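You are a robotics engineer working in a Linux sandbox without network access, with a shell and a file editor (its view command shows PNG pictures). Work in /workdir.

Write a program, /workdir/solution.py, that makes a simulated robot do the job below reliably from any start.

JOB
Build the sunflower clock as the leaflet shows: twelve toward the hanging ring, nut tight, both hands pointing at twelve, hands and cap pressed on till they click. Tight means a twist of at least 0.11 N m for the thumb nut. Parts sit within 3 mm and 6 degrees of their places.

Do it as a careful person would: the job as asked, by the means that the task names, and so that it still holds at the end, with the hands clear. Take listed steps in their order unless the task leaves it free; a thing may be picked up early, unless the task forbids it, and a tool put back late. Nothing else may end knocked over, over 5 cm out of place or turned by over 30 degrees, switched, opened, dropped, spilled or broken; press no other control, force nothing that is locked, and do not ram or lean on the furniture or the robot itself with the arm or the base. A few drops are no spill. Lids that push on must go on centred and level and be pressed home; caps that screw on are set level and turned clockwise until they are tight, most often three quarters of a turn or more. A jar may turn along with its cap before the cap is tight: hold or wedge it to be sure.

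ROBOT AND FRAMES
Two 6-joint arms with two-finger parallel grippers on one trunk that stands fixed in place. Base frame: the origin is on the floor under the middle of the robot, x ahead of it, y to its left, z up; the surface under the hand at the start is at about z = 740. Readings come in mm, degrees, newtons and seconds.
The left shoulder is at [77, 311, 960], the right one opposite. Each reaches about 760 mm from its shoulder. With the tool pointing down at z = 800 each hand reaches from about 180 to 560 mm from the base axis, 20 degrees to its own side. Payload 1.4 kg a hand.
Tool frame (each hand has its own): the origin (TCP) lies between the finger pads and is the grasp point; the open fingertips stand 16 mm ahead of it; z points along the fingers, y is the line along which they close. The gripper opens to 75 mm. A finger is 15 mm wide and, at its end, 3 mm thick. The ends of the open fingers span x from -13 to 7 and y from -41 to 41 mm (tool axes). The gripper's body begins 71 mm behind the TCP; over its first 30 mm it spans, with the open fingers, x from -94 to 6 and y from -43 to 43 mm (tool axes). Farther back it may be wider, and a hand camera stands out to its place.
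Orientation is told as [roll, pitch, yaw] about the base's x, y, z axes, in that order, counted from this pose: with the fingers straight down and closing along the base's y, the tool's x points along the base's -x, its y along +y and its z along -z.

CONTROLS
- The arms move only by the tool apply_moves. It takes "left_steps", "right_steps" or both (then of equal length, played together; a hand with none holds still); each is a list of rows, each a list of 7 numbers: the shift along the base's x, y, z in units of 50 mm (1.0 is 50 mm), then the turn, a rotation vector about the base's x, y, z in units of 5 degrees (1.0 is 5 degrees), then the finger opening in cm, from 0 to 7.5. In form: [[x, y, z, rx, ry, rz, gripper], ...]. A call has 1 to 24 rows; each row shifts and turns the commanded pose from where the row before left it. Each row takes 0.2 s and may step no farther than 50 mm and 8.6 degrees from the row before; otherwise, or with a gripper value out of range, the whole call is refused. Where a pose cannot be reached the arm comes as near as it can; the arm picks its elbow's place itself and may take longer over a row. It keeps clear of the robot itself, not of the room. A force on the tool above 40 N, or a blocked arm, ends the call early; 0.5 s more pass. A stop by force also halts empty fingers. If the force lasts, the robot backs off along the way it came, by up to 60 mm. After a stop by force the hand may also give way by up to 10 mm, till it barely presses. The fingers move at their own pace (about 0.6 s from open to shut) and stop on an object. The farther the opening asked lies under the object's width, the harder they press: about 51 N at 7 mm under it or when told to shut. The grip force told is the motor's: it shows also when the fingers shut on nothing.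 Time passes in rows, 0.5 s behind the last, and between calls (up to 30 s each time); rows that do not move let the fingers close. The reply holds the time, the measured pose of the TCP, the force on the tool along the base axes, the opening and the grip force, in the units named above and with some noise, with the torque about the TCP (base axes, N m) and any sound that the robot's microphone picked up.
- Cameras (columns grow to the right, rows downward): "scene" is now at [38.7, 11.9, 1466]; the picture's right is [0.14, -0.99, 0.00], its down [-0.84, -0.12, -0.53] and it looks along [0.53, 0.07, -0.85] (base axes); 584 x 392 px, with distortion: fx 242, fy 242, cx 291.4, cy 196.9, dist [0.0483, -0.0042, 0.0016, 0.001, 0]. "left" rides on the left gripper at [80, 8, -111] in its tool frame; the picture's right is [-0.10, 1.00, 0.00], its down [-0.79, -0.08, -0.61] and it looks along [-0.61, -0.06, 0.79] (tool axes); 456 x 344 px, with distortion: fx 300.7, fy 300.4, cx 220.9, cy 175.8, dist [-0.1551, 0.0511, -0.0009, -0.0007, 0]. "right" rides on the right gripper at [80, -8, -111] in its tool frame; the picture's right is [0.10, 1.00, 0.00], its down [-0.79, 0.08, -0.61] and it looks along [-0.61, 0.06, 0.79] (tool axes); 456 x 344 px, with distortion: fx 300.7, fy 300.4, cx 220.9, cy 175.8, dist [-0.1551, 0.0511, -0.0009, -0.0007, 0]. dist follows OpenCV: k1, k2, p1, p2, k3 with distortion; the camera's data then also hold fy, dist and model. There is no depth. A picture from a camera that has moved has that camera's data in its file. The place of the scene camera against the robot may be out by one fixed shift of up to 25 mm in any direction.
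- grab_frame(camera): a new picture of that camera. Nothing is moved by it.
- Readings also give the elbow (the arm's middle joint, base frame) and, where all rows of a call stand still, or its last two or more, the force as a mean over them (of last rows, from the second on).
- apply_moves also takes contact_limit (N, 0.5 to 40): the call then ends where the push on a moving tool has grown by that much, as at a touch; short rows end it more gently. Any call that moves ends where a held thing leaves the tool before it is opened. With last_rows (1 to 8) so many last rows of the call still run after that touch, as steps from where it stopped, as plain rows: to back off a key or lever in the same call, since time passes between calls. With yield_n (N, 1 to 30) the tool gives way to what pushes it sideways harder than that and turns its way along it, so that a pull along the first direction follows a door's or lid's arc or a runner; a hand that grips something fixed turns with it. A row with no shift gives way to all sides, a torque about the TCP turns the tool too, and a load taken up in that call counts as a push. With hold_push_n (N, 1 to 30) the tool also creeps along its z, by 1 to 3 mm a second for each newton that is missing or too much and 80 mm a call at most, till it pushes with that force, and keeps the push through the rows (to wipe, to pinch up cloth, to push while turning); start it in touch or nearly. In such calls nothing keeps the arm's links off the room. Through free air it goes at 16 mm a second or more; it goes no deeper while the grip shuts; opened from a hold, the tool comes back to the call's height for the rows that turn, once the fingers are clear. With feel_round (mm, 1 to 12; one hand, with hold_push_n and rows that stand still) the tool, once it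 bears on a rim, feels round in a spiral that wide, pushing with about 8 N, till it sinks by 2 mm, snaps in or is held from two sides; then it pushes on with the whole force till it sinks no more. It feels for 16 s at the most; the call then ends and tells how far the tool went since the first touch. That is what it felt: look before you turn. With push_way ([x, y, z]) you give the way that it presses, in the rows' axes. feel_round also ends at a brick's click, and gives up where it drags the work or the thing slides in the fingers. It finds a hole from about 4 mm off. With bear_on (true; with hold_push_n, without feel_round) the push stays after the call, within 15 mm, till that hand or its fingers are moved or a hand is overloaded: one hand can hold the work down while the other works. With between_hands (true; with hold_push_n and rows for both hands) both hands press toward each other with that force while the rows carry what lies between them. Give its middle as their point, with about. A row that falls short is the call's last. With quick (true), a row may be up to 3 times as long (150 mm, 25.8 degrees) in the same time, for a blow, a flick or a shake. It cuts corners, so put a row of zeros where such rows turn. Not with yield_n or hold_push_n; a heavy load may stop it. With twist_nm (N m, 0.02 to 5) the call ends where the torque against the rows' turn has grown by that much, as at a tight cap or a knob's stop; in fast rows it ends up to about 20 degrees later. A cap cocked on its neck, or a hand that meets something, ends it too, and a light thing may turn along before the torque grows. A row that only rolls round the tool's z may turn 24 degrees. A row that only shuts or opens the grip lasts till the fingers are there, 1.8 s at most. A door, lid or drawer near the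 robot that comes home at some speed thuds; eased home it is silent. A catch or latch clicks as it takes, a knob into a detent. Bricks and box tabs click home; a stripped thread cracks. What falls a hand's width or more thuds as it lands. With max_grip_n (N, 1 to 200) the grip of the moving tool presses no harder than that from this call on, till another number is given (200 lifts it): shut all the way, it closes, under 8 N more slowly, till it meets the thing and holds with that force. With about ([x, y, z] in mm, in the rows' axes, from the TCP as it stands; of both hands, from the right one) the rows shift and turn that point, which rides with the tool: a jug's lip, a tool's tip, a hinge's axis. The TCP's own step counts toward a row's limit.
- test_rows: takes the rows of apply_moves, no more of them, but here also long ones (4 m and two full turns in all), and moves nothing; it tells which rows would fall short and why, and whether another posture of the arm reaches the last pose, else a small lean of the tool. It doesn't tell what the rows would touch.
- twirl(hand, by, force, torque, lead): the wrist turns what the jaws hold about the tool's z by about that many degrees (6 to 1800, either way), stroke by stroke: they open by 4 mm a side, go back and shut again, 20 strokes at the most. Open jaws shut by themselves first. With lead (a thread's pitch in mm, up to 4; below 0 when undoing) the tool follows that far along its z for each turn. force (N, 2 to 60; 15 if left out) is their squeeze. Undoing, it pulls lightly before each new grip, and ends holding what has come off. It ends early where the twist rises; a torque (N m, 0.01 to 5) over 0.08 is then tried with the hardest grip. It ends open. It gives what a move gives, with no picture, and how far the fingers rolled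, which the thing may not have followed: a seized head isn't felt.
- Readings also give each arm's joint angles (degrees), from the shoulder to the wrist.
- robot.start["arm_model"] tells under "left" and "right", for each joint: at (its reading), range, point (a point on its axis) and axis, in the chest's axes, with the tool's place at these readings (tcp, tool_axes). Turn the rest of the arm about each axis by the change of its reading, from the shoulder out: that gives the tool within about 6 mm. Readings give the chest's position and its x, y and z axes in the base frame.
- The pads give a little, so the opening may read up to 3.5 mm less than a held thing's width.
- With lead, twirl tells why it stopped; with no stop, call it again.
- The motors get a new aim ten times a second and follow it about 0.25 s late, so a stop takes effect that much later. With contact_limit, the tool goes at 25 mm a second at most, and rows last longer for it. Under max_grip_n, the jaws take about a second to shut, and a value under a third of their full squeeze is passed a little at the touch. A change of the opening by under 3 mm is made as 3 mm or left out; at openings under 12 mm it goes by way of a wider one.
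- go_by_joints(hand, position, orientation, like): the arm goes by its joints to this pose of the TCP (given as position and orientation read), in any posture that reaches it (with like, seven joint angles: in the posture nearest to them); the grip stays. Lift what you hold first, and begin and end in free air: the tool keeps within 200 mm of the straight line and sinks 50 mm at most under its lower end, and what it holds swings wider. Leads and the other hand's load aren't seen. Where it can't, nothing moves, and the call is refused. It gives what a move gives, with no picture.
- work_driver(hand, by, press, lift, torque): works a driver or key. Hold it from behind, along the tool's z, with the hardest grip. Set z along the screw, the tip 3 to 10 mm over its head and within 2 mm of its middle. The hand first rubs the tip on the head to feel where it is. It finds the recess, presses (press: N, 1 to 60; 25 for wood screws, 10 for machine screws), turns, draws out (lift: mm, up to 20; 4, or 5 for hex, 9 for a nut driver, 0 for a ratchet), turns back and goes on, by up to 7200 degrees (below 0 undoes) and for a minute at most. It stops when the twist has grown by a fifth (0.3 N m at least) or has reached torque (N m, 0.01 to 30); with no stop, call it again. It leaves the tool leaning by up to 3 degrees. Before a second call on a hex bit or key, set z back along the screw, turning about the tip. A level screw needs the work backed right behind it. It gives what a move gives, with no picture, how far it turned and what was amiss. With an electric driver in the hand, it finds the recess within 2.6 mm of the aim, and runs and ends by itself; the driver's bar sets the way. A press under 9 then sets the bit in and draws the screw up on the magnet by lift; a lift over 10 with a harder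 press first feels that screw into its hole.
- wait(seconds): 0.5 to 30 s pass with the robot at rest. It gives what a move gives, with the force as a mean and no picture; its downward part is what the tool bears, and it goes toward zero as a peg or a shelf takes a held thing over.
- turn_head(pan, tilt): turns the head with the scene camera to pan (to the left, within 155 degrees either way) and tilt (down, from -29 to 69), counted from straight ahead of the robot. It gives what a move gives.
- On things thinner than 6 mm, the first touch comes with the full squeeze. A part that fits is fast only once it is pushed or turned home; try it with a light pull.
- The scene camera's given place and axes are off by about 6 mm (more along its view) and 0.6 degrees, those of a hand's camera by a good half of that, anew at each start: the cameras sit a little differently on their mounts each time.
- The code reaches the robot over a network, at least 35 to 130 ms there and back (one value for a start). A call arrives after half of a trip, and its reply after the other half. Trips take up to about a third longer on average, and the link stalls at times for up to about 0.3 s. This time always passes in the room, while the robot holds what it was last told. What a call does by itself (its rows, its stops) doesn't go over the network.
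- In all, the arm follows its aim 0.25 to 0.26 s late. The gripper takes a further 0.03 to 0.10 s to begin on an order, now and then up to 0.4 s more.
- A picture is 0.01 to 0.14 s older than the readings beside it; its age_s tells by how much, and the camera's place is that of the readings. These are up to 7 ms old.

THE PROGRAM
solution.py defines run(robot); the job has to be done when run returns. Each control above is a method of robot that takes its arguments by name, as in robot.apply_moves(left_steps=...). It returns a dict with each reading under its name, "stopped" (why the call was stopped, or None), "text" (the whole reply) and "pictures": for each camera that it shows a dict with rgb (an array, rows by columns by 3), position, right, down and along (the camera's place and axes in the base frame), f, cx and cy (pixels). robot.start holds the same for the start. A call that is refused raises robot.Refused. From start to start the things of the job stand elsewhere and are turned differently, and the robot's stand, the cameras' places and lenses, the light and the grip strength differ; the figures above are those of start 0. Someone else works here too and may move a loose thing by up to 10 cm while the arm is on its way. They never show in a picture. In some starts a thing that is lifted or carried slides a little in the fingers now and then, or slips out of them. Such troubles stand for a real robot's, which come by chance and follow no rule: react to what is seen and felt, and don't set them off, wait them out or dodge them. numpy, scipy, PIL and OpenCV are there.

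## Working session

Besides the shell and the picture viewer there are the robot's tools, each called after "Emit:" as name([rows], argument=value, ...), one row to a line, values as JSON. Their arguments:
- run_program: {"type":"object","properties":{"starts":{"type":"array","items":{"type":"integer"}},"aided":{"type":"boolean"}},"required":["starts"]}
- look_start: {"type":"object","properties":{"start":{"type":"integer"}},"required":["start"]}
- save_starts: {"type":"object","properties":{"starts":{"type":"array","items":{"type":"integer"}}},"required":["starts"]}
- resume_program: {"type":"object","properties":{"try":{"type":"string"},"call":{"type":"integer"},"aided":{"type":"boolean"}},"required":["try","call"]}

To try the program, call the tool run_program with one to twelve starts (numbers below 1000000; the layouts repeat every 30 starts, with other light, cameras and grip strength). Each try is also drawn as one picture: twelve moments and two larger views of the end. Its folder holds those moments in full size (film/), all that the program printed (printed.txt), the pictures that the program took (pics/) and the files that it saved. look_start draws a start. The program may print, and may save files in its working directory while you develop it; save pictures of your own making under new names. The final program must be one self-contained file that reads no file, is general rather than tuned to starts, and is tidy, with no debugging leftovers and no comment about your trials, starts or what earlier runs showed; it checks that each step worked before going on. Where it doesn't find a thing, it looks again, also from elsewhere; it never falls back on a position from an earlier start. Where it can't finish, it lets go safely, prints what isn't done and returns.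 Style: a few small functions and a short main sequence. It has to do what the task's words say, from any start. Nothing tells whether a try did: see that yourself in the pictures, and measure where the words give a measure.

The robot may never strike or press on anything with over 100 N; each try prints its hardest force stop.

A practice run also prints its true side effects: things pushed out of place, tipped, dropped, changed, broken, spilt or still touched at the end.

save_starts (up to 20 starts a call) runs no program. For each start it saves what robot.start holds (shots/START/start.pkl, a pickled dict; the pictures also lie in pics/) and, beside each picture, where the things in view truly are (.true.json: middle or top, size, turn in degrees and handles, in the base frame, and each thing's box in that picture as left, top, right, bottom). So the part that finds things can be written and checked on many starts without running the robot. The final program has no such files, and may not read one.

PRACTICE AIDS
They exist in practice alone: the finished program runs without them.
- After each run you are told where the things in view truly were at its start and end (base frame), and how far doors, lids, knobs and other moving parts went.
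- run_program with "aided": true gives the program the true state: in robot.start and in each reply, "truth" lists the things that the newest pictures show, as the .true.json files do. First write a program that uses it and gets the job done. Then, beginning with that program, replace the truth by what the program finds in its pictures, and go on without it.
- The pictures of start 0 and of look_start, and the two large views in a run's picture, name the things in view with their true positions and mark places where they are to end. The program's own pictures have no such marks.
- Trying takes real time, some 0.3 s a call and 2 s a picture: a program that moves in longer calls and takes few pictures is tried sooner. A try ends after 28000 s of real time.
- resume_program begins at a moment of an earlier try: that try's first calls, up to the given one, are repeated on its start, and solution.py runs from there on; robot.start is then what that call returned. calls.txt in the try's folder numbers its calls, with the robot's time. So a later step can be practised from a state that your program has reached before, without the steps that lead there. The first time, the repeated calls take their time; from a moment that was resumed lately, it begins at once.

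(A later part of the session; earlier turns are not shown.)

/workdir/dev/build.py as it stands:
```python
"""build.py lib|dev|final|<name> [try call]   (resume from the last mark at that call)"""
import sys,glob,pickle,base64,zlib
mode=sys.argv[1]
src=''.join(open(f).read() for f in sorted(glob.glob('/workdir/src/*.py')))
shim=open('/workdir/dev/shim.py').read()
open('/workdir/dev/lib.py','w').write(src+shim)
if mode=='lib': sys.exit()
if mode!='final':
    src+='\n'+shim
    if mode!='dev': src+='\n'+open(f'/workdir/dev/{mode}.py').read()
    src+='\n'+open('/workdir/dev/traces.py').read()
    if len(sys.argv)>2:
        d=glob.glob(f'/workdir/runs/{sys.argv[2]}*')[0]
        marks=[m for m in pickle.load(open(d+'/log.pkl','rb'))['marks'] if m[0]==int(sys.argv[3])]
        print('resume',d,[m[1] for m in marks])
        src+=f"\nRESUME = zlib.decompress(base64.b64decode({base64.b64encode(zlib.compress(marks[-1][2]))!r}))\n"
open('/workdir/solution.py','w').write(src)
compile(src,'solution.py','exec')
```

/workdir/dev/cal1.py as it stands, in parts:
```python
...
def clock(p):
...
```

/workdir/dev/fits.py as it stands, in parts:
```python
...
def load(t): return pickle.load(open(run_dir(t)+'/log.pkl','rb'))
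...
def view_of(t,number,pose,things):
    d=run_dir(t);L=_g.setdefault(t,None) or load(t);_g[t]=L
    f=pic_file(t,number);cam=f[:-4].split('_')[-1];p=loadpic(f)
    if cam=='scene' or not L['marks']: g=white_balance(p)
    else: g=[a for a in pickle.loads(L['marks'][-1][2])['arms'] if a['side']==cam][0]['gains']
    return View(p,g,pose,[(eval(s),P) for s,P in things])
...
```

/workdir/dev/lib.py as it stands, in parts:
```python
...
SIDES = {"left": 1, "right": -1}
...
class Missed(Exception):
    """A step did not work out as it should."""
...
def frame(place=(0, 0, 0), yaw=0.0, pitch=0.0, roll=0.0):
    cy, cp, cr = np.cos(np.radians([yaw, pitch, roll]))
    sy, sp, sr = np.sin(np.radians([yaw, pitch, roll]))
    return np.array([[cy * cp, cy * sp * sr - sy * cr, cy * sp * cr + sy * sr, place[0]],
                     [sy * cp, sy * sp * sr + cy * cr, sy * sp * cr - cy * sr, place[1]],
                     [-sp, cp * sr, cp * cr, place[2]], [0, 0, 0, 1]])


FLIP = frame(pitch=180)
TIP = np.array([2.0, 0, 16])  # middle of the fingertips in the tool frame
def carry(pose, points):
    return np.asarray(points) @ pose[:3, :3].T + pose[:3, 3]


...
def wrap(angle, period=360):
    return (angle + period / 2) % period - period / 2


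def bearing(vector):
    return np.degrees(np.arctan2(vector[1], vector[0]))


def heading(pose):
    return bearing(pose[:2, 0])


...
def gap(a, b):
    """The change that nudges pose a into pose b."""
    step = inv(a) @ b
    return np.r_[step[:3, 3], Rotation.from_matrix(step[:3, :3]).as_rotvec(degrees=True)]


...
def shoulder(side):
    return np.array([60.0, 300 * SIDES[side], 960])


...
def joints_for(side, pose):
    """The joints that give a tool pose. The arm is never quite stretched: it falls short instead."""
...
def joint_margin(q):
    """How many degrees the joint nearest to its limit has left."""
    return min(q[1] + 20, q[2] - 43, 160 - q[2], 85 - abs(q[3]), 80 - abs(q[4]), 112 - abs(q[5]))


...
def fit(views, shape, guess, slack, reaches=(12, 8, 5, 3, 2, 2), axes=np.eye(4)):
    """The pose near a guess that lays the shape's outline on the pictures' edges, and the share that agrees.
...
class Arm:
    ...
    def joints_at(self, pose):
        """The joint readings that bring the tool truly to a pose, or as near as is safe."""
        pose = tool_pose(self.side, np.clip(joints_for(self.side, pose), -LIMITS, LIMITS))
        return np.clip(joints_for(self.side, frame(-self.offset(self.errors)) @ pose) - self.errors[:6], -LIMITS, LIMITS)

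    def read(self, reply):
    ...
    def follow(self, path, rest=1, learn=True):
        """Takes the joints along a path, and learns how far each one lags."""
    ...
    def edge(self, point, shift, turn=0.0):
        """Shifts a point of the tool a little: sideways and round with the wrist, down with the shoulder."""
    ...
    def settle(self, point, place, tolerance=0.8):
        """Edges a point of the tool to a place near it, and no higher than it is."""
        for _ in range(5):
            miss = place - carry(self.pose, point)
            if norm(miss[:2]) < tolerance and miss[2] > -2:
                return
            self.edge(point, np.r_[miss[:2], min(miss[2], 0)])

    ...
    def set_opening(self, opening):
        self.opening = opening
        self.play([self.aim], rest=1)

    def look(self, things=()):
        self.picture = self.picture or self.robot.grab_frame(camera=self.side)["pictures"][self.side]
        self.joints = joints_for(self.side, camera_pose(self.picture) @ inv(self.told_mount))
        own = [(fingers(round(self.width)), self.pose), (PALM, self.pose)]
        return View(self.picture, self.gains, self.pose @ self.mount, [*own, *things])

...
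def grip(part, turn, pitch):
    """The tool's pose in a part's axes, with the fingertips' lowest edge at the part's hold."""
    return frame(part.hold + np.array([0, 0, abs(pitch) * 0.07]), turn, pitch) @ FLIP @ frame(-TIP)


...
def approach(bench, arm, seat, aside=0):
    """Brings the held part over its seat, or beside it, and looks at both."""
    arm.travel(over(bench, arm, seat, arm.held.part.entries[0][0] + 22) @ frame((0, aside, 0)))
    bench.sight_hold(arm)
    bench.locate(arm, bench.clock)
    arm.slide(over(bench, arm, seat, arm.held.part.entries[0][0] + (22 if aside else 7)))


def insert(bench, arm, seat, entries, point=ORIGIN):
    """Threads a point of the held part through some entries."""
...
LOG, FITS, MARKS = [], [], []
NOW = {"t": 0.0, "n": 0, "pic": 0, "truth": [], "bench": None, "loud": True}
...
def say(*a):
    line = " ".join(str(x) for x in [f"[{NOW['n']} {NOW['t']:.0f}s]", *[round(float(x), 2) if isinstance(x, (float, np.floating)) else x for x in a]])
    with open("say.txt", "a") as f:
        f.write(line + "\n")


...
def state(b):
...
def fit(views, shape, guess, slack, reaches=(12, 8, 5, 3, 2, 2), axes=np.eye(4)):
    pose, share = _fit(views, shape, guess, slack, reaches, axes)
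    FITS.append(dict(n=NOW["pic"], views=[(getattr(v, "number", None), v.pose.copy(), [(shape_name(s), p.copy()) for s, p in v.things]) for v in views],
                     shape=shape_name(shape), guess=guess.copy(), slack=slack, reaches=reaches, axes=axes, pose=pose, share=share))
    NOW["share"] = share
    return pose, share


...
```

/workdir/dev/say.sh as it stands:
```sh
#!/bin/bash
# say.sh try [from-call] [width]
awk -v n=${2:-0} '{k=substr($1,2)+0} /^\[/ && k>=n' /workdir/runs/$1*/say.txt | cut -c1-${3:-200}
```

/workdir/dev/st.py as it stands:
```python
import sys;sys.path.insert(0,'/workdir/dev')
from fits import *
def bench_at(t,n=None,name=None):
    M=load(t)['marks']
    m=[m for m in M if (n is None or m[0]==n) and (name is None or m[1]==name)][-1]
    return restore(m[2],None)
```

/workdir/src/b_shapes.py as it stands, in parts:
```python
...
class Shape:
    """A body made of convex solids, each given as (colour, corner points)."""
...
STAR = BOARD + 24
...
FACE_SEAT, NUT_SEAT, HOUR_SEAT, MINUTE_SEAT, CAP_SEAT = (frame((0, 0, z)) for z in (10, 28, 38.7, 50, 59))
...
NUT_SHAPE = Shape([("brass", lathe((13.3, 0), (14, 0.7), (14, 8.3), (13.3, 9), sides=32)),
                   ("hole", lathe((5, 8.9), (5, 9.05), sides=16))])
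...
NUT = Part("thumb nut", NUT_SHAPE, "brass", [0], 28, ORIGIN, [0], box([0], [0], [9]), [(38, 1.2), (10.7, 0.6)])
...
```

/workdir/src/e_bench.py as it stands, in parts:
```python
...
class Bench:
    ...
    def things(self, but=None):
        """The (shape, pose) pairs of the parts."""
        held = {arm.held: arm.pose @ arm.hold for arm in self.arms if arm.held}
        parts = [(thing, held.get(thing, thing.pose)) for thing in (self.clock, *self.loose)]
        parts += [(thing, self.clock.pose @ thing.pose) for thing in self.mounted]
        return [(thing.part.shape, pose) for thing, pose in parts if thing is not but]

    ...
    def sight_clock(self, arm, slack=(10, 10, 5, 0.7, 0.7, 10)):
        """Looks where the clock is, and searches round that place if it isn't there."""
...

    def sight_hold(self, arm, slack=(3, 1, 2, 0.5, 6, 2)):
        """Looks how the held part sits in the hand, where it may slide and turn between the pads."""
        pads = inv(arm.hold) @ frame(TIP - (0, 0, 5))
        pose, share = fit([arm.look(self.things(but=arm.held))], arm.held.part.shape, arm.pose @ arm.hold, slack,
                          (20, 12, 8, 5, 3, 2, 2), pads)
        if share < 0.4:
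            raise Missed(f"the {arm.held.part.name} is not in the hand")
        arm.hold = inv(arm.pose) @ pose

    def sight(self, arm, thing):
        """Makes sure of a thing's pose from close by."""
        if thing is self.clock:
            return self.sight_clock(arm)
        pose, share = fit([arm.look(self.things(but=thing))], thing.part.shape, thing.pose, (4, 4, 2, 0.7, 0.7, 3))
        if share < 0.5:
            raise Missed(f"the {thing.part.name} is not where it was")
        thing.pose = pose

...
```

View /tmp/a.png

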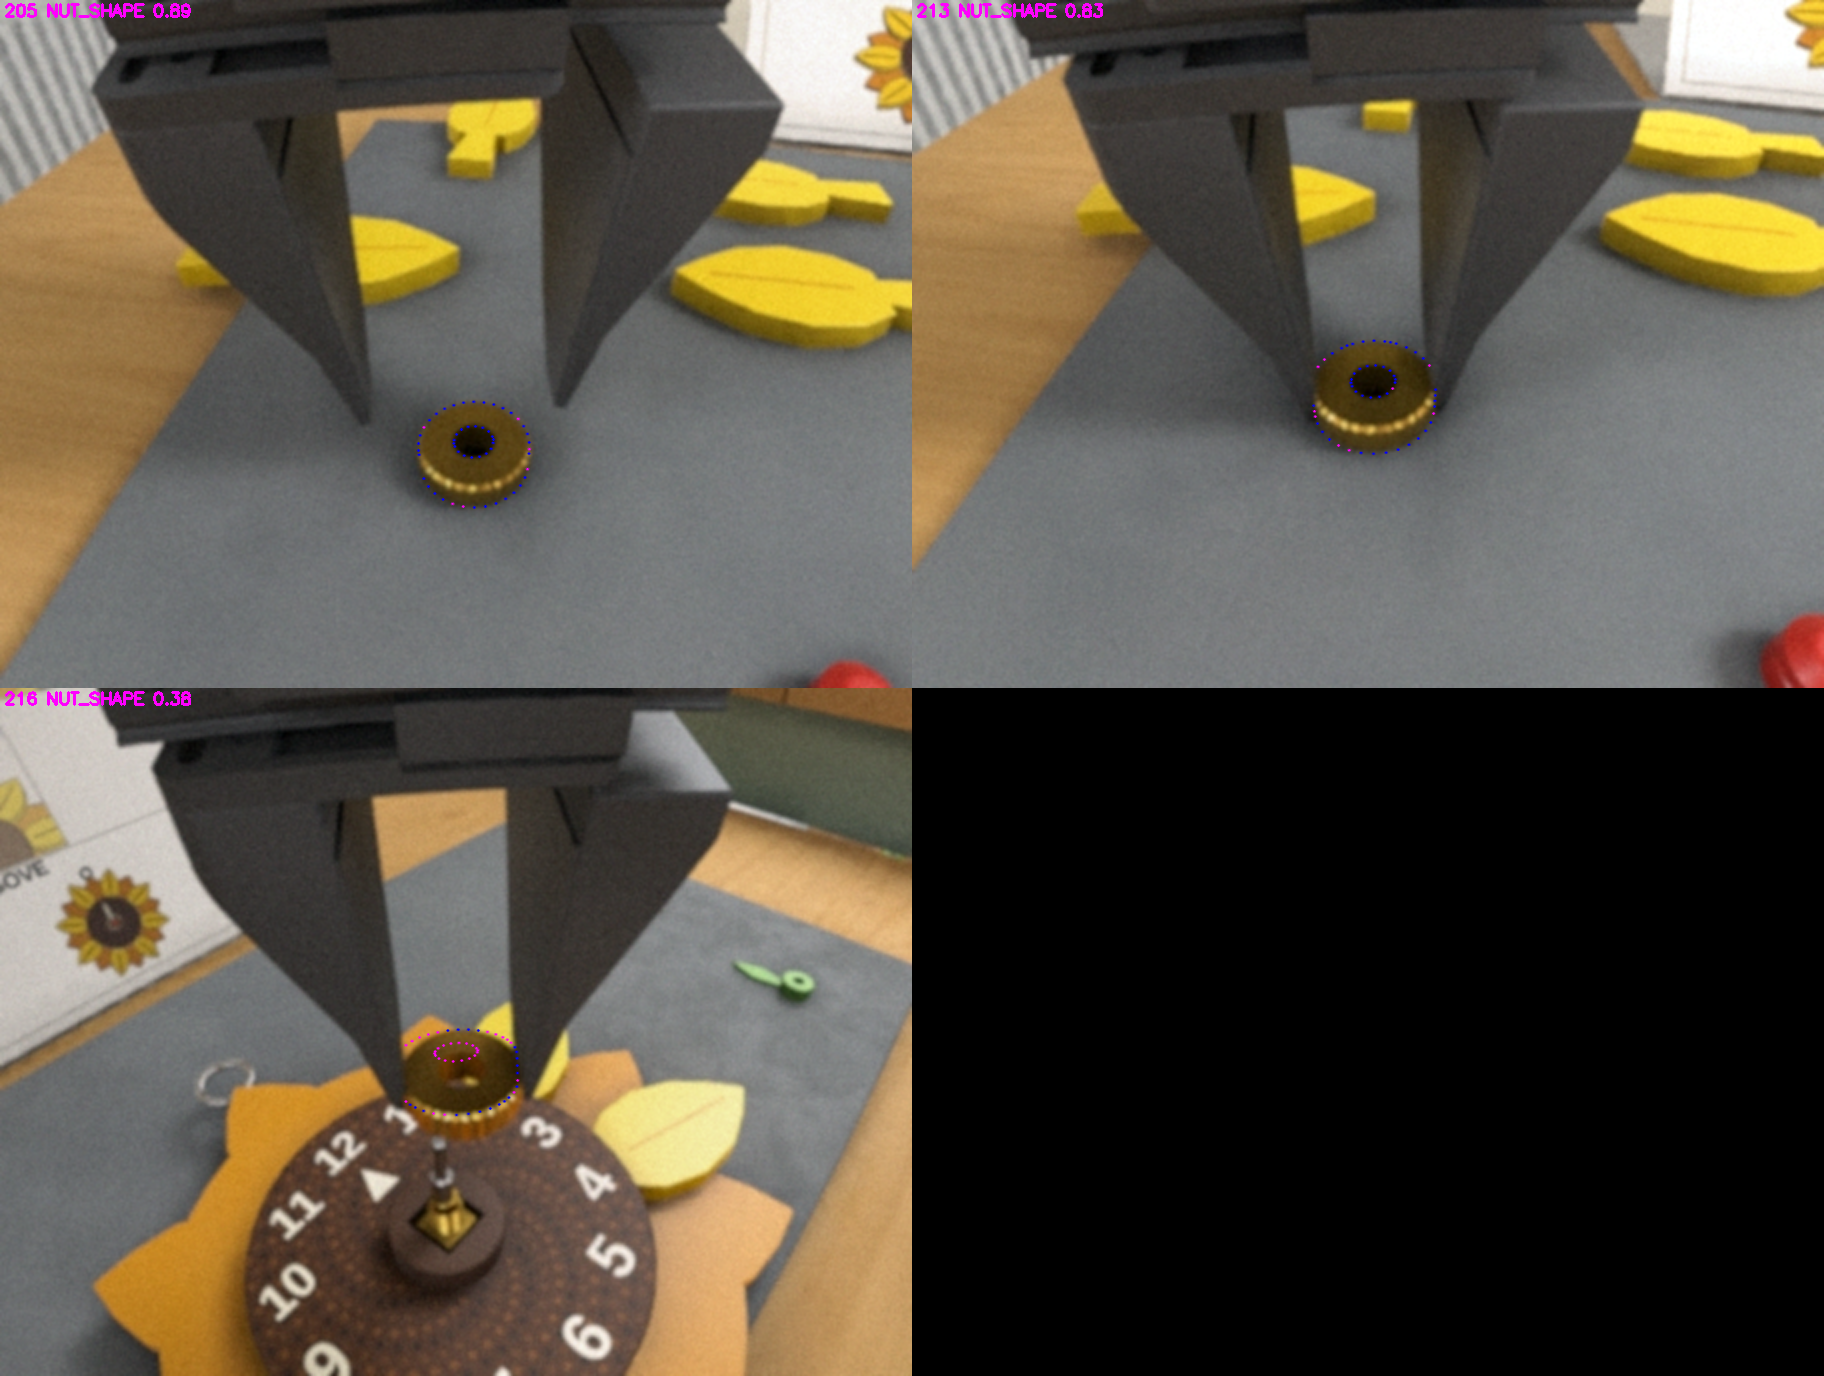

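```bash
cd /workdir && cat > /tmp/t.py <<'E'
import sys;sys.path.insert(0,'/workdir/dev')
from st import *
import time
L=load('021')
for n in (213,216):
    f=[f for f in L['fits'] if f['n']==n and f['shape']=='NUT_SHAPE'][-1]
    v=view_of('021',*f['views'][0])
    for name,t in (('old',None),('neutral',1)):
        S=NUT_SHAPE if t is None else Shape([("metal",NUT_SHAPE.solids[0][1]),("metal",NUT_SHAPE.solids[1][1])])
        S2=Shape([("metal",NUT_SHAPE.solids[0][1]),("hole",NUT_SHAPE.solids[1][1])])
        for S in ((S,) if t is None else (S2,)):
          for reaches in ((3,2,2),(6,4,3,2,2),(12,8,5,3,2,2)):
            t0=time.time();p,s=fit([v],S,f['guess'],f['slack'],reaches,f['axes']);print(n,name,reaches,gap(f['guess'],p),s,time.time()-t0)
E
python /tmp/t.py
```

```text
213 old (3, 2, 2) [-1.5  2.4 -0.4 -0.2  0.4  0.8] 0.75 0.26885104179382324
213 old (6, 4, 3, 2, 2) [-1.4  2.7 -0.4  0.   0.3 -0.1] 0.8148148148148148 0.021432876586914062
213 old (12, 8, 5, 3, 2, 2) [-1.4  2.8 -0.4  0.1  0.3 -0.7] 0.8627450980392157 0.02497696876525879
213 neutral (3, 2, 2) [-1.1  1.3 -0.2 -0.   0.   0.1] 0.35294117647058826 0.44933629035949707
213 neutral (6, 4, 3, 2, 2) [-1.4  2.7 -0.3  0.1  0.2 -0.2] 0.7962962962962963 0.021613121032714844
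213 neutral (12, 8, 5, 3, 2, 2) [-1.4  2.7 -0.3  0.1  0.2 -0.5] 0.7636363636363637 0.024302005767822266
216 old (3, 2, 2) [ 0.2 -0.  -0.5 -0.   3.2 -0. ] 0.6346153846153846 0.015750646591186523
216 old (6, 4, 3, 2, 2) [ 0.2 -0.  -0.5 -0.   3.2 -0. ] 0.6346153846153846 0.02495265007019043
216 old (12, 8, 5, 3, 2, 2) [ 0.2 -0.  -0.5 -0.   3.2 -0. ] 0.6346153846153846 0.030030488967895508
216 neutral (3, 2, 2) [ 0.2 -0.1 -0.4 -0.   3.2 -0. ] 0.6666666666666666 0.015057802200317383
216 neutral (6, 4, 3, 2, 2) [ 0.2 -0.1 -0.4 -0.   3.3 -0. ] 0.6666666666666666 0.02341437339782715
216 neutral (12, 8, 5, 3, 2, 2) [ 0.2 -0.1 -0.4 -0.   3.2 -0. ] 0.6666666666666666 0.027950048446655273
```

```bash
cd /workdir && python - <<'E'
import re
p='src/e_bench.py';s=open(p).read()
old=s[s.index('    def sight_hold'):s.index('    def sight(self')]
new='''    def sight_hold(self, arm, slack=(3, 1, 2, 0.5, 6, 2)):
        """Looks how the held part sits in the hand, where it may slide and turn between the pads."""
        view, pads = arm.look(self.things(but=arm.held)), frame(TIP - (0, 0, 5))
        tries = []
        for x, z, turn in [(0, 0, 0), *itertools.product((-4, 0, 4), (-1, 3), (-8, 0, 8))]:
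            guess = arm.pose @ pads @ frame((x, 0, z), pitch=turn) @ inv(pads) @ arm.hold
            tries.append(fit([view], arm.held.part.shape, guess, slack, (8, 5, 3, 2, 2), inv(arm.hold) @ pads))
            if tries[0][1] > 0.75:
                break
        pose, share = max(tries, key=lambda one: one[1] + 0.15 * (one is tries[0]))
        if share < 0.4:
            raise Missed(f"the {arm.held.part.name} is not in the hand")
        arm.hold = inv(arm.pose) @ pose

'''
open(p,'w').write(s.replace(old,new))
E
cat > dev/e5.py <<'E'
def main(bench):
    arm = next(a for a in bench.arms if a.held)
    seat = NUT_SEAT @ frame(yaw=-45)
    approach(bench, arm, seat)
    insert(bench, arm, seat, NUT.entries)
    for k in range(4):
        bench.sight_clock(arm)
        bench.sight_hold(arm)
        say("rel", gap(bench.clock.pose @ seat, arm.pose @ arm.hold))
        MARKS.append((NOW["n"], "x", state(bench)))
        arm.edge(arm.hold[:3, 3], np.array([0, 0, -3.0]))
E
python dev/build.py e5 021 214
```

```text
resume /workdir/runs/021_start0 ['approach']
```

Emit:
resume_program(try="021_start0", call=214, aided=true)

```text
start 0: the program ran to its end; ended at 331 s after 101 calls; force stops 0; side effects: sc nut is still touched; picture: runs/022_start0/film.png
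truly, at the start (base frame, mm): clock back middle [546.0, 107.0, 794.0], turned -90.0 degrees; wooden petal middle [350.0, 313.0, 751.0], turned 137.0 degrees; wooden petal middle [330.0, 401.0, 750.0], turned 1.0 degrees; wooden petal middle [565.0, 330.0, 754.0], turned 90.0 degrees; wooden petal middle [640.0, 330.0, 754.0], turned 90.0 degrees; wooden petal middle [447.0, -310.0, 754.0], turned -60.0 degrees; wooden petal middle [409.0, -93.0, 754.0], turned 107.0 degrees; wooden petal middle [561.0, 504.0, 754.0], turned -82.0 degrees; wooden petal middle [688.0, 460.0, 754.0], turned -3.0 degrees; seed face middle [608.0, -134.0, 758.0], turned -90.0 degrees; thumb nut middle [485.0, 437.0, 753.0], turned -90.0 degrees; hour hand middle [438.0, -228.0, 753.0], turned -90.0 degrees; minute hand middle [558.0, -254.0, 753.0], turned -90.0 degrees; end cap middle [434.0, 357.0, 755.0], turned 126.0 degrees; sunflower clock parts board middle [534.0, 107.0, 744.0], turned -90.0 degrees; sponge middle [485.0, -555.0, 896.0]
truly, at the end (base frame, mm): clock back middle [467.0, 27.0, 794.0], turned -87.0 degrees; wooden petal middle [350.0, 313.0, 751.0], turned 137.0 degrees; wooden petal middle [426.0, -54.0, 778.0], turned -110.0 degrees; wooden petal middle [491.0, -51.0, 778.0], turned -66.0 degrees; wooden petal middle [561.0, 504.0, 754.0], turned -82.0 degrees; seed face middle [454.0, 26.0, 791.0], turned -87.0 degrees; thumb nut middle [455.0, 26.0, 814.0], turned -147.0 degrees; hour hand middle [438.0, -228.0, 753.0], turned -90.0 degrees; minute hand middle [558.0, -254.0, 753.0], turned -90.0 degrees; sunflower clock parts board middle [534.0, 107.0, 744.0], turned -90.0 degrees; coffee bean beaker middle [340.0, -650.0, 920.0], turned 90.0 degrees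; sponge middle [485.0, -555.0, 896.0]; sunflower clock leaflet middle [825.0, 117.0, 873.0], turned -89.0 degrees
calls 315 sim 330.5 real 143 cpu 12
```

```bash
cd /workdir && bash dev/say.sh 022 0 210; python dev/fits.py 022 shape=NUT s=3 crop=200 cols=4
```

```text
[214 264s] approach  L [  0.   0.  28. -45.]
[216 268s]   hold [ 2.7  0.1 17.6] d [ 0.4  0.  -0.7 -0.   3.   0.1] share 0.18 at [452.9  23.3 858.8 -41.7] tilt 2.87 true [449.0, 23.0, 864.0] -147.0 tilt 1
[216 268s]   clock [457.7  27.4 772.4   3.9] d [ 1.6  0.9 -2.6  0.1  0.4 -0.1] tilt 0.18 share 0.89 true [467.0, 26.0, 794.0] -87.0 tilt 0
[216 268s]   errors [ 0.2 -0.2  0.4  1.4  0.7 -2.5  0.6  0.7  0.2] clock [457.9  27.5 772.6   3.9] tilt 0.13
[216 268s]   located clock back[457.9  27.5 772.6   3.9] tilt 0.13 true [467.0, 26.0, 794.0] -87.0 tilt 0
[217 271s] insert  L [  0.   0.  28. -45.] ((38 1.20) (10.70 0.60))
[218 271s]   hold [ 2.3 -0.1 17.8] d [ 0.5 -0.2 -0.1 -0.  -1.1 -0. ] share 0.16 at [458.9  27.1 844.4 -41.1] tilt 0.77 true [454.0, 28.0, 848.0] -147.0 tilt 6
[219 272s]      edge [-0.41 -1.43 -2.  ] -0.0 z 67.16 sh 0.9 lag [ 0.1  1.  -0.6 -0.4 -0.7 -0.8] F [-4.   3.1  0.1]
[221 274s]      edge [ 0.72  0.57 -2.  ] 0.0 z 67.25 sh 0.89 lag [-0.   1.2  0.1 -0.3  0.7 -0.8] F [ 0.2 -0.3  1.2]
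[223 275s]      edge [-0.17  1.44  0.  ] 0.0 z 65.6 sh 0.91 lag [ 0.1  1.2 -0.3  1.1  0.8 -0.8] F [-0.2  0.3  1.9]
[225 276s]      edge [ 0.32  0.44 -2.  ] 0.0 z 65.11 sh 0.89 lag [ 0.   1.4  0.2 -0.4  0.6 -0.8] F [-0.2  0.3  1.9]
[227 277s]      edge [-0.29  0.01 -2.  ] 0.0 z 64.89 sh 0.9 lag [-0.   1.6  0.  -0.4 -0.6 -0.7] F [-0.5  0.7  1.5]
[229 278s]      edge [-0.61 -0.19 -2.  ] 0.0 z 62.02 sh 0.92 lag [-0.   1.6  0.1 -0.4 -0.7 -0.6] F [-0.9  0.4  1.2]
[230 278s]   lower -> True
[230 278s]   hold [ 1.9  0.3 18.3] d [ 0.5  0.4 -0.5 -0.  -1.6  0. ] share 0.12 at [457.1  24.5 834.7 -41.7] tilt 2.13 true [454.0, 27.0, 840.0] -147.0 tilt 6
[231 280s]      edge [ -0.5   -0.55 -10.  ] 0.0 z 47.36 sh 0.9 lag [-0.   1.1 -0.1 -0.3 -0.7 -0.5] F [-3.4  2.9 -0.2]
[233 281s]      edge [ 0.81 -0.58 -5.11] 0.0 z 45.66 sh 0.92 lag [-0.   1.5 -0.  -0.6 -0.7 -0.5] F [-3.3  2.7  0.7]
[235 282s]      edge [ 0.27 -0.29 -4.11] 0.0 z 43.02 sh 0.91 lag [-0.1  1.6  0.1 -0.2 -0.7 -0.4] F [0.5 0.8 2.1]
[237 283s]      edge [-2.22  1.32 -2.52] 0.0 z 36.51 sh 0.9 lag [-0.1  1.2  0.   1.2 -0.7 -0.5] F [-4.1  3.   1.7]
[239 284s]      edge [-0.91  0.56  0.  ] 0.0 z 36.51 sh 0.93 lag [-0.   1.2  0.1  1.4 -0.7 -0.5] F [-2.6  0.4  1.1]
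[241 286s]      edge [-0.93  0.58  0.  ] 0.0 z 36.5 sh 0.92 lag [-0.   1.2  0.1  1.6 -0.7 -0.4] F [-1.2  0.   2.4]
[243 287s]      edge [-0.95  0.56  0.  ] 0.0 z 36.41 sh 0.93 lag [ 0.1  1.1  0.1  1.8 -0.7 -0.5] F [-3.   2.3  1.8]
[245 288s]      edge [-0.96  0.57  0.  ] 0.0 z 36.41 sh 0.92 lag [-0.   1.2  0.1  2.  -0.7 -0.4] F [-2.6  2.7  1.3]
[247 289s]      edge [-0.92  0.56  0.  ] 0.0 z 36.61 sh 0.92 lag [ 0.   1.1  0.1  2.2 -0.8 -0.4] F [ 0.5 -0.8  2.7]
[249 290s]      edge [-0.93  0.56  0.  ] 0.0 z 36.71 sh 0.92 lag [-0.   1.2  0.1  2.5 -0.8 -0.4] F [ 3.8 -2.8  3. ]
[251 291s]      edge [-0.9   0.57 -2.  ] 0.0 z 36.32 sh 0.92 lag [-0.   1.4  0.1  2.6 -0.8 -0.4] F [-2.1  2.   2.3]
[253 292s]      edge [-0.93  0.58 -2.  ] 0.0 z 36.21 sh 0.93 lag [ 0.   1.6  0.   2.7 -0.8 -0.4] F [-1.5  0.4  2.9]
[255 294s]      edge [-0.94  0.54 -2.  ] 0.0 z 36.12 sh 0.93 lag [ 0.1  1.9  0.   2.7 -0.8 -0.4] F [-2.9  2.7  3.7]
[257 295s]      edge [-0.96  0.56 -2.  ] 0.0 z 36.02 sh 0.9 lag [-0.1  2.1  0.   2.8 -0.8 -0.4] F [-2.5  2.5  4.1]
[259 296s]      edge [-0.94  0.56 -2.  ] 0.0 z 36.01 sh 0.93 lag [-0.1  2.3  0.2  2.9 -0.8 -0.4] F [ 1.9 -0.7  5.5]
[260 296s]   lower -> False
[262 297s]   hold [ 1.   0.  18.2] d [ 0.9 -0.3  0.3  0.   3.7 -0.1] share 0.13 at [456.4  23.9 810.1 -41.3] tilt 3.64 true [454.0, 26.0, 816.0] -146.0 tilt 8
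[263 299s]      edge [-1.4   1.36  0.  ] 0.0 z 36.53 sh 0.9 lag [-0.1  1.9  0.1  3.   1.1  0.6] F [-1.7  0.2  3. ]
[265 300s]      edge [-1.4   1.34  0.  ] -0.0 z 36.34 sh 0.9 lag [0.1 1.9 0.2 3.3 1.2 0.5] F [-1.6  0.9  2.5]
[267 301s]      edge [-1.38  1.34  0.  ] -0.0 z 36.44 sh 0.89 lag [0.  1.9 0.2 3.8 1.2 0.5] F [ 2.8 -1.3  4.5]
[269 302s]      edge [-1.32  1.32  0.  ] -0.0 z 36.25 sh 0.91 lag [0.  1.9 0.1 4.  1.3 0.5] F [-3.8  1.9  2.4]
[271 303s]      edge [-1.36  1.4   0.  ] -0.0 z 36.35 sh 0.9 lag [-0.   1.9  0.2  4.4  1.4  0.5] F [-0.5  1.   2.8]
[273 304s]      edge [-1.4   1.33  0.  ] -0.0 z 36.26 sh 0.91 lag [-0.   1.9  0.1  4.8  1.5  0.6] F [-5.8  3.8  0.1]
[275 306s]      edge [-1.39  1.38 -2.  ] -0.0 z 36.36 sh 0.9 lag [-0.   2.1  0.2  5.   1.5  0.6] F [ 1.5 -1.1  3.3]
[277 307s]      edge [-1.4   1.33 -2.  ] -0.0 z 36.07 sh 0.89 lag [0.  2.3 0.1 5.3 1.6 0.6] F [-4.7  2.1  2.9]
[278 307s]   lower -> False
[280 308s]   hold [ 1.4 -0.1 18.6] d [-0.3 -0.1 -0.5 -0.1  4.   0.1] share 0.78 at [456.1  25.5 816.5 -41.2] tilt 3.7 true [452.0, 27.0, 821.0] -147.0 tilt 4
[281 309s]      edge [ 1.34 -0.3  -2.  ] 0.0 z 41.22 sh 0.91 lag [ 0.1  0.9  0.  -0.5  0.5 -0.7] F [-0.6  1.1  0.9]
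[283 310s]      edge [ 1.25 -0.19  0.  ] 0.0 z 41.12 sh 0.9 lag [-0.   0.9  0.1 -0.7  0.8 -0.7] F [-2.6  1.3  0.4]
[285 311s]      edge [ 1.28 -0.17  0.  ] 0.0 z 40.92 sh 0.89 lag [-0.1  0.8  0.1 -1.   1.  -0.7] F [-4.4  3.8 -0.4]
[287 313s]      edge [ 1.28 -0.25  0.  ] 0.0 z 41.19 sh 0.94 lag [-0.   0.9  0.1 -0.7  1.1 -0.6] F [-2.9  2.5  1. ]
[289 314s]      edge [-0.99  1.15  0.  ] 0.0 z 40.95 sh 0.9 lag [ 0.   0.9  0.1  0.8  0.9 -0.6] F [-1.8  1.9  1. ]
[291 315s]      edge [ 0.34 -1.28  0.  ] 0.0 z 40.92 sh 0.92 lag [ 0.   0.8  0.  -0.5 -0.5 -0.5] F [-2.   1.2  0.9]
[293 316s]      edge [ 0.61 -1.02  0.  ] 0.0 z 41.11 sh 0.91 lag [ 0.   0.9  0.1 -0.5 -0.8 -0.5] F [0.3 0.2 0.7]
[295 317s]      edge [-0.18 -0.61 -2.  ] 0.0 z 40.88 sh 0.94 lag [ 0.   1.1  0.1 -0.1 -1.  -0.6] F [ 0.1 -0.4  1.6]
[297 318s]      edge [-2.05  0.82 -2.  ] 0.0 z 40.28 sh 0.93 lag [-0.1  1.3  0.1  1.2 -0.8 -0.5] F [-1.9  1.8  0.8]
[299 320s]      edge [-0.82  0.93 -2.  ] 0.0 z 38.03 sh 0.92 lag [ 0.   1.3  0.1  1.   0.6 -0.5] F [-2.9  1.9  0.9]
[301 321s]      edge [ 1.31 -0.16 -2.  ] 0.0 z 37.74 sh 0.91 lag [-0.   1.5  0.1 -0.6  0.8 -0.5] F [-1.3  0.9  3.2]
[303 322s]      edge [ 1.32 -0.21 -2.  ] 0.0 z 37.64 sh 0.91 lag [-0.1  1.7  0.1 -1.   0.9 -0.5] F [-3.1  3.2  4.1]
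[305 323s]      edge [ 1.27 -0.16 -2.  ] 0.0 z 37.44 sh 0.92 lag [ 0.   2.   0.  -1.3  1.1 -0.5] F [-7.2  5.6  3. ]
[307 324s]      edge [ 1.15 -0.1  -2.  ] 0.0 z 34.74 sh 0.91 lag [ 0.1  1.8  0.1 -1.1  1.  -0.5] F [-5.6  4.4  4.1]
[308 324s]   lower -> True
[308 324s]   clock [456.3  25.  772.8   3.8] d [ 0. -0. -0.  0.  0.  0.] tilt 0.08 share 0.92 true [467.0, 27.0, 794.0] -87.0 tilt 0
[308 324s]   hold [ 1.1 -0.1 18.5] d [ 0.2 -0.   0.1 -0.  -1.4  0. ] share 0.58 at [457.6  23.7 808.1 -41.5] tilt 2.29 true [455.0, 26.0, 814.0] -147.0 tilt 0
[308 324s] rel [ 1.9 -0.2  7.3  0.3  2.3 -0.3]
[309 326s]      edge [ 0.  0. -3.] 0.0 z 34.76 sh 0.58 lag [ 0.   2.1  0.2 -1.3  1.  -0.5] F [-2.4  1.2  6.1]
[310 326s]   clock [456.3  24.8 772.6   3.8] d [ 0.  -0.2 -0.1 -0.   0.  -0. ] tilt 0.11 share 0.9 true [467.0, 27.0, 794.0] -87.0 tilt 0
[310 326s]   hold [ 1.2 -0.  18.6] d [-0.   0.1 -0.   0.  -1.3 -0. ] share 0.33 at [457.6  23.6 808.  -41.6] tilt 1.0 true [455.0, 26.0, 814.0] -147.0 tilt 0
[310 326s] rel [ 1.9 -0.2  7.3  0.3  1.  -0.3]
[311 328s]      edge [ 0.  0. -3.] 0.0 z 34.53 sh 0.33 lag [-0.   2.5  0.2 -1.5  1.  -0.5] F [-2.8  1.   7. ]
[312 328s]   clock [456.3  24.7 772.5   3.8] d [-0.  -0.1 -0.2  0.  -0.   0. ] tilt 0.09 share 0.92 true [467.0, 27.0, 794.0] -87.0 tilt 0
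[312 328s]   hold [ 0.9 -0.1 18.9] d [ 0.4 -0.  -0.2  0.  -0.4 -0. ] share 0.78 at [457.9  23.2 807.5 -41.6] tilt 0.68 true [455.0, 26.0, 814.0] -147.0 tilt 0
[312 328s] rel [ 2.2 -0.1  7.1  0.4  0.6 -0.4]
[313 329s]      edge [ 0.  0. -3.] 0.0 z 33.9 sh 0.78 lag [-0.1  2.8  0.1 -1.7  1.  -0.5] F [-6.4  3.8  6.6]
[314 329s]   clock [456.2  25.1 772.2   3.7] d [-0.   0.4 -0.2 -0.   0.1 -0. ] tilt 0.14 share 0.91 true [467.0, 27.0, 794.0] -87.0 tilt 0
[314 329s]   hold [ 0.8 -0.1 19.1] d [ 0.1  0.  -0.2  0.  -0.2 -0. ] share 0.71 at [458.   23.5 807.1 -41.6] tilt 0.5 true [455.0, 26.0, 814.0] -147.0 tilt 0
[314 329s] rel [ 2.3 -0.1  6.9  0.4  0.4 -0.4]
[315 330s]      edge [ 0.  0. -3.] 0.0 z 33.5 sh 0.71 lag [-0.1  3.2  0.2 -1.9  1.  -0.5] F [-4.2  3.6  7.8]
9
```

View /tmp/a.png

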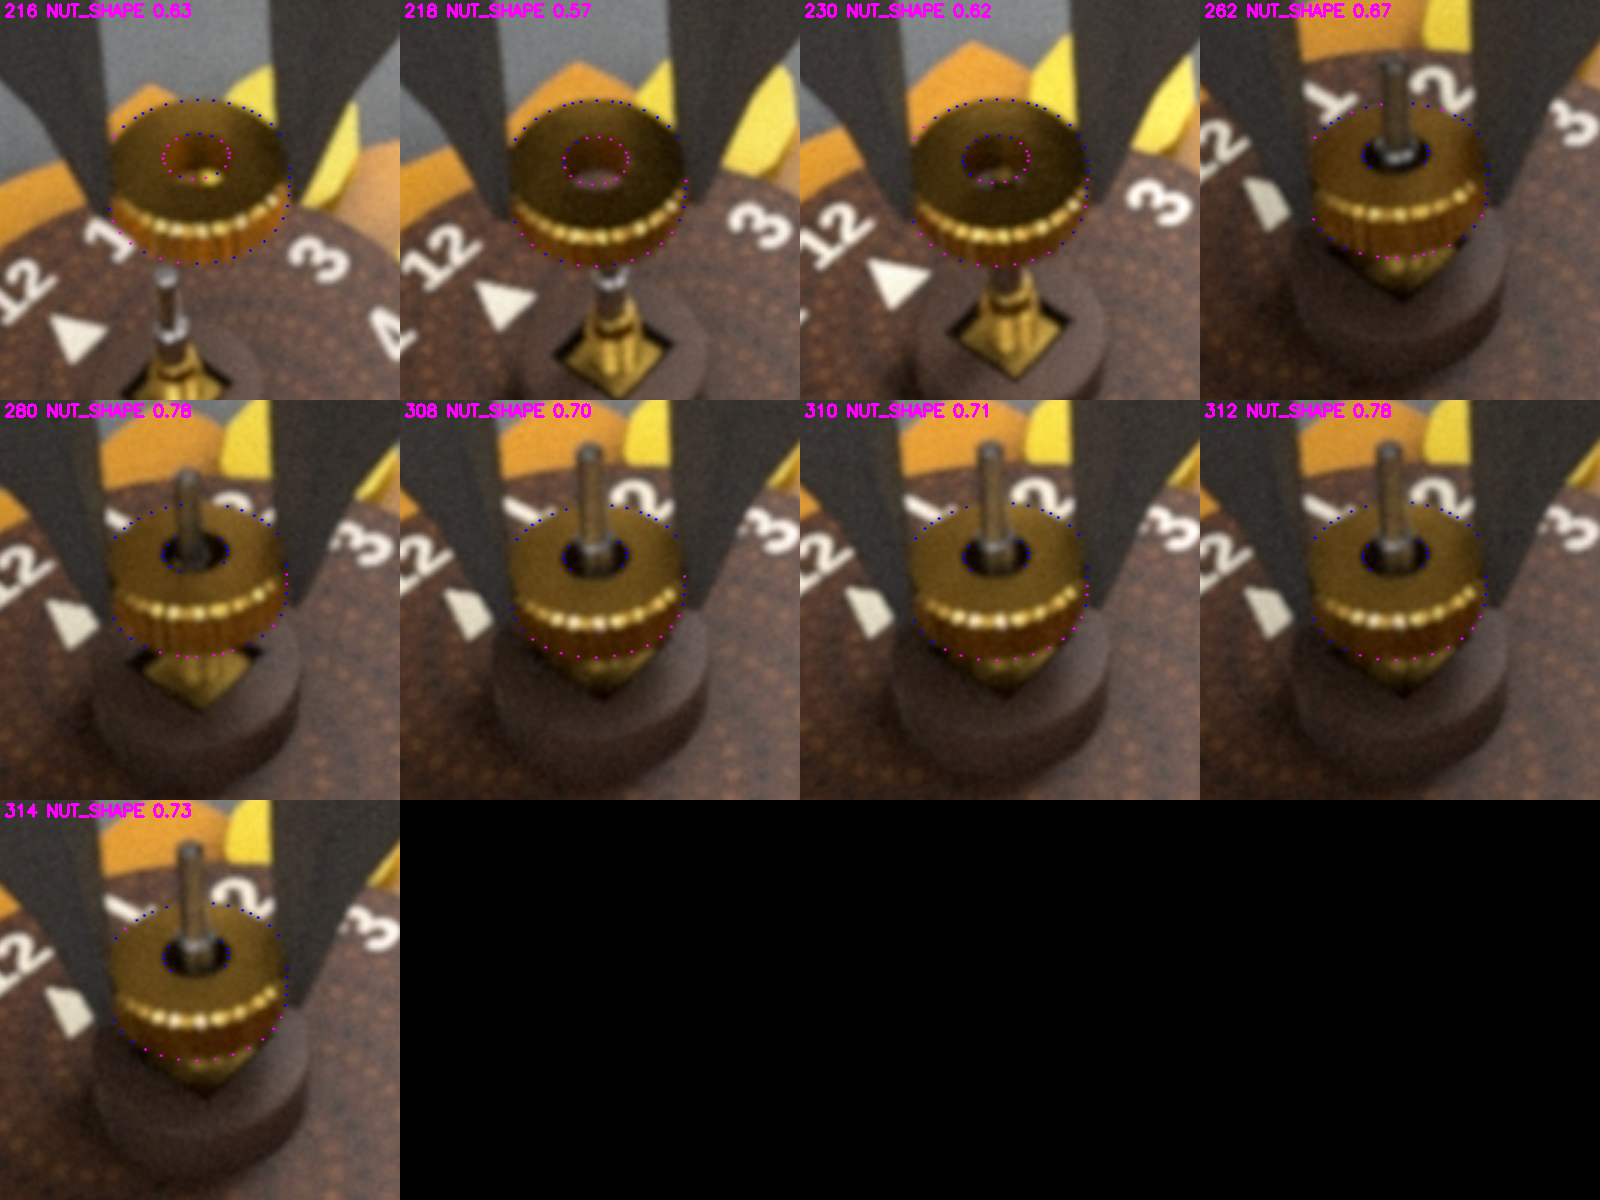

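```bash
cd /workdir && python dev/build.py lib && cat > /tmp/t.py <<'E'
import sys;sys.path.insert(0,'/workdir/dev')
from st import *
b=bench_at('022',name='end')
print(b.work_spot,b.tray[:3,3])
for arm in b.arms:
  for c in ((455,26),(430,26),(455,60),(420,0)):
    c=np.array([c[0],c[1]*SIDES[arm.side],STAR+28.])
    out=[]
    for pitch in (0,-5,-10):
        ok=[]
        for yaw in range(-180,181,10):
            P=frame(c,bearing(c-shoulder(arm.side))+yaw)@grip(NUT,0,pitch)
            m=min(joint_margin(joints_for(arm.side,P)),joint_margin(arm.joints_at(P)))
            if m>=0: ok.append(yaw)
        out.append((pitch,ok and (ok[0],ok[-1],len(ok))))
    print(arm.side,c,round(norm((c-shoulder(arm.side))[:2])),out, joints_for(arm.side,frame(c,bearing(c-shoulder(arm.side)))@grip(NUT,0,0)))
E
python /tmp/t.py
```

```text
[438.5  10.  773. ] [538.5 109.6 749. ]
left [455.  26. 801.] 481 [(0, (-110, 110, 12)), (-5, (-110, 110, 23)), (-10, (-110, 110, 23))] [-34.7  65.2  41.7  73.2   0.    0. ]
left [430.  26. 801.] 460 [(0, (-110, 110, 23)), (-5, (-110, 110, 23)), (-10, (-110, 110, 23))] [-36.5  63.   45.9  71.1  -0.   -0. ]
left [455.  60. 801.] 462 [(0, (-110, 110, 23)), (-5, (-110, 110, 23)), (-10, (-110, 110, 23))] [-31.3  63.7  44.5  71.8   0.    0. ]
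left [420.   0. 801.] 469 [(0, (-110, 110, 18)), (-5, (-110, 110, 23)), (-10, (-110, 110, 23))] [-39.8  65.2  41.7  73.2   0.    0. ]
right [455. -26. 801.] 481 [(0, (-110, 110, 12)), (-5, (-100, 110, 22)), (-10, (-100, 110, 22))] [34.7 65.2 41.7 73.2 -0.  -0. ]
right [430. -26. 801.] 460 [(0, (-110, 110, 23)), (-5, (-100, 110, 22)), (-10, (-100, 110, 22))] [36.5 63.  45.9 71.1  0.   0. ]
right [455. -60. 801.] 462 [(0, (-110, 110, 23)), (-5, (-100, 110, 22)), (-10, (-100, 110, 22))] [31.3 63.7 44.5 71.8 -0.  -0. ]
right [420.   0. 801.] 469 [(0, (-110, 110, 18)), (-5, (-100, 110, 22)), (-10, (-100, 110, 22))] [39.8 65.2 41.7 73.2 -0.  -0. ]
```

```bash
cd /workdir && cat > dev/e6.py <<'E'
def tr(name):
    t = [t for t in NOW["truth"] if t["name"] == name]
    return t and (t[0]["centre"], t[0]["yaw"], t[0]["tilt"])

def report(bench, arm):
    arm.picture = None
    bench.sight_clock(arm)
    r = NOW["reply"]
    say("   NUT", tr("thumb nut"), "clock", tr("clock back"), "face", tr("seed face"), "tip", carry(inv(bench.clock.pose) @ arm.pose, TIP), "lag", arm.aim - arm.joints, "q", arm.joints)

def tool_at(bench, arm, yaw, z):
    c = carry(bench.clock.pose, (0, 0, z))
    return frame(c, bearing(c - shoulder(arm.side)) + yaw) @ grip(NUT, 0, -5)

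def sweep(bench, arm, a, b, z, z2):
    n = int(abs(b - a) / 8) + 1
    arm.follow([arm.joints_at(tool_at(bench, arm, y, h)) for y, h in zip(np.linspace(a, b, n + 1)[1:], np.linspace(z, z2, n + 1)[1:])], learn=False)
    say("   swept", a, b, "F", arm.force, "T", NOW["reply"][arm.side + "_ft_torque"], "lag", arm.aim - arm.joints, "w", arm.width)

def main(bench):
    NOW["quiet"] = 1
    arm = next(a for a in bench.arms if a.held)
    nut = arm.held
    report(bench, arm)
    now = wrap(heading(arm.pose @ FLIP) - bearing(bench.clock.pose[:3, 3] - shoulder(arm.side)))
    say("now", now)
    z = 35
    sweep(bench, arm, now, -100, z - 2, z - 2)
    report(bench, arm)
    arm.held = None
    bench.loose.remove(nut)
    for k in range(6):
        arm.set_opening(40)
        report(bench, arm)
        sweep(bench, arm, -100, 100, z + 2, z + 2)
        report(bench, arm)
        MARKS.append((NOW["n"], "x", state(bench)))
        arm.settle(TIP, carry(bench.clock.pose, (0, 0, z)))
        arm.set_opening(23)
        report(bench, arm)
        sweep(bench, arm, 100, 0, z - 2, z - 2)
        report(bench, arm)
        sweep(bench, arm, 0, -100, z - 2, z - 3)
        report(bench, arm)
        z = max(z - 1.5, 29)
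E
python dev/build.py e6 022 315
```

```text
resume /workdir/runs/022_start0 ['end']
```

Emit:
resume_program(try="022_start0", call=315, aided=true)

```text
start 0: the program ran to its end; ended at 461 s after 94 calls; force stops 0; side effects: sc nut is still touched; picture: runs/023_start0/film.png
truly, at the start (base frame, mm): clock back middle [546.0, 107.0, 794.0], turned -90.0 degrees; wooden petal middle [350.0, 313.0, 751.0], turned 137.0 degrees; wooden petal middle [330.0, 401.0, 750.0], turned 1.0 degrees; wooden petal middle [565.0, 330.0, 754.0], turned 90.0 degrees; wooden petal middle [640.0, 330.0, 754.0], turned 90.0 degrees; wooden petal middle [447.0, -310.0, 754.0], turned -60.0 degrees; wooden petal middle [409.0, -93.0, 754.0], turned 107.0 degrees; wooden petal middle [561.0, 504.0, 754.0], turned -82.0 degrees; wooden petal middle [688.0, 460.0, 754.0], turned -3.0 degrees; seed face middle [608.0, -134.0, 758.0], turned -90.0 degrees; thumb nut middle [485.0, 437.0, 753.0], turned -90.0 degrees; hour hand middle [438.0, -228.0, 753.0], turned -90.0 degrees; minute hand middle [558.0, -254.0, 753.0], turned -90.0 degrees; end cap middle [434.0, 357.0, 755.0], turned 126.0 degrees; sunflower clock parts board middle [534.0, 107.0, 744.0], turned -90.0 degrees; sponge middle [485.0, -555.0, 896.0]
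truly, at the end (base frame, mm): clock back middle [464.0, 29.0, 794.0], turned -87.0 degrees; wooden petal middle [423.0, -51.0, 778.0], turned -110.0 degrees; wooden petal middle [487.0, -47.0, 778.0], turned -66.0 degrees; wooden petal middle [561.0, 505.0, 754.0], turned -82.0 degrees; wooden petal middle [688.0, 460.0, 754.0], turned -3.0 degrees; seed face middle [452.0, 29.0, 791.0], turned -86.0 degrees; thumb nut middle [452.0, 29.0, 809.0], turned 5.0 degrees; hour hand middle [438.0, -228.0, 753.0], turned -90.0 degrees; minute hand middle [558.0, -253.0, 753.0], turned -90.0 degrees; sunflower clock parts board middle [534.0, 107.0, 744.0], turned -90.0 degrees; coffee bean beaker middle [340.0, -650.0, 920.0], turned 90.0 degrees; sponge middle [485.0, -555.0, 896.0]; sunflower clock leaflet middle [825.0, 117.0, 873.0], turned -89.0 degrees
calls 409 sim 460.7 real 202 cpu 5
```

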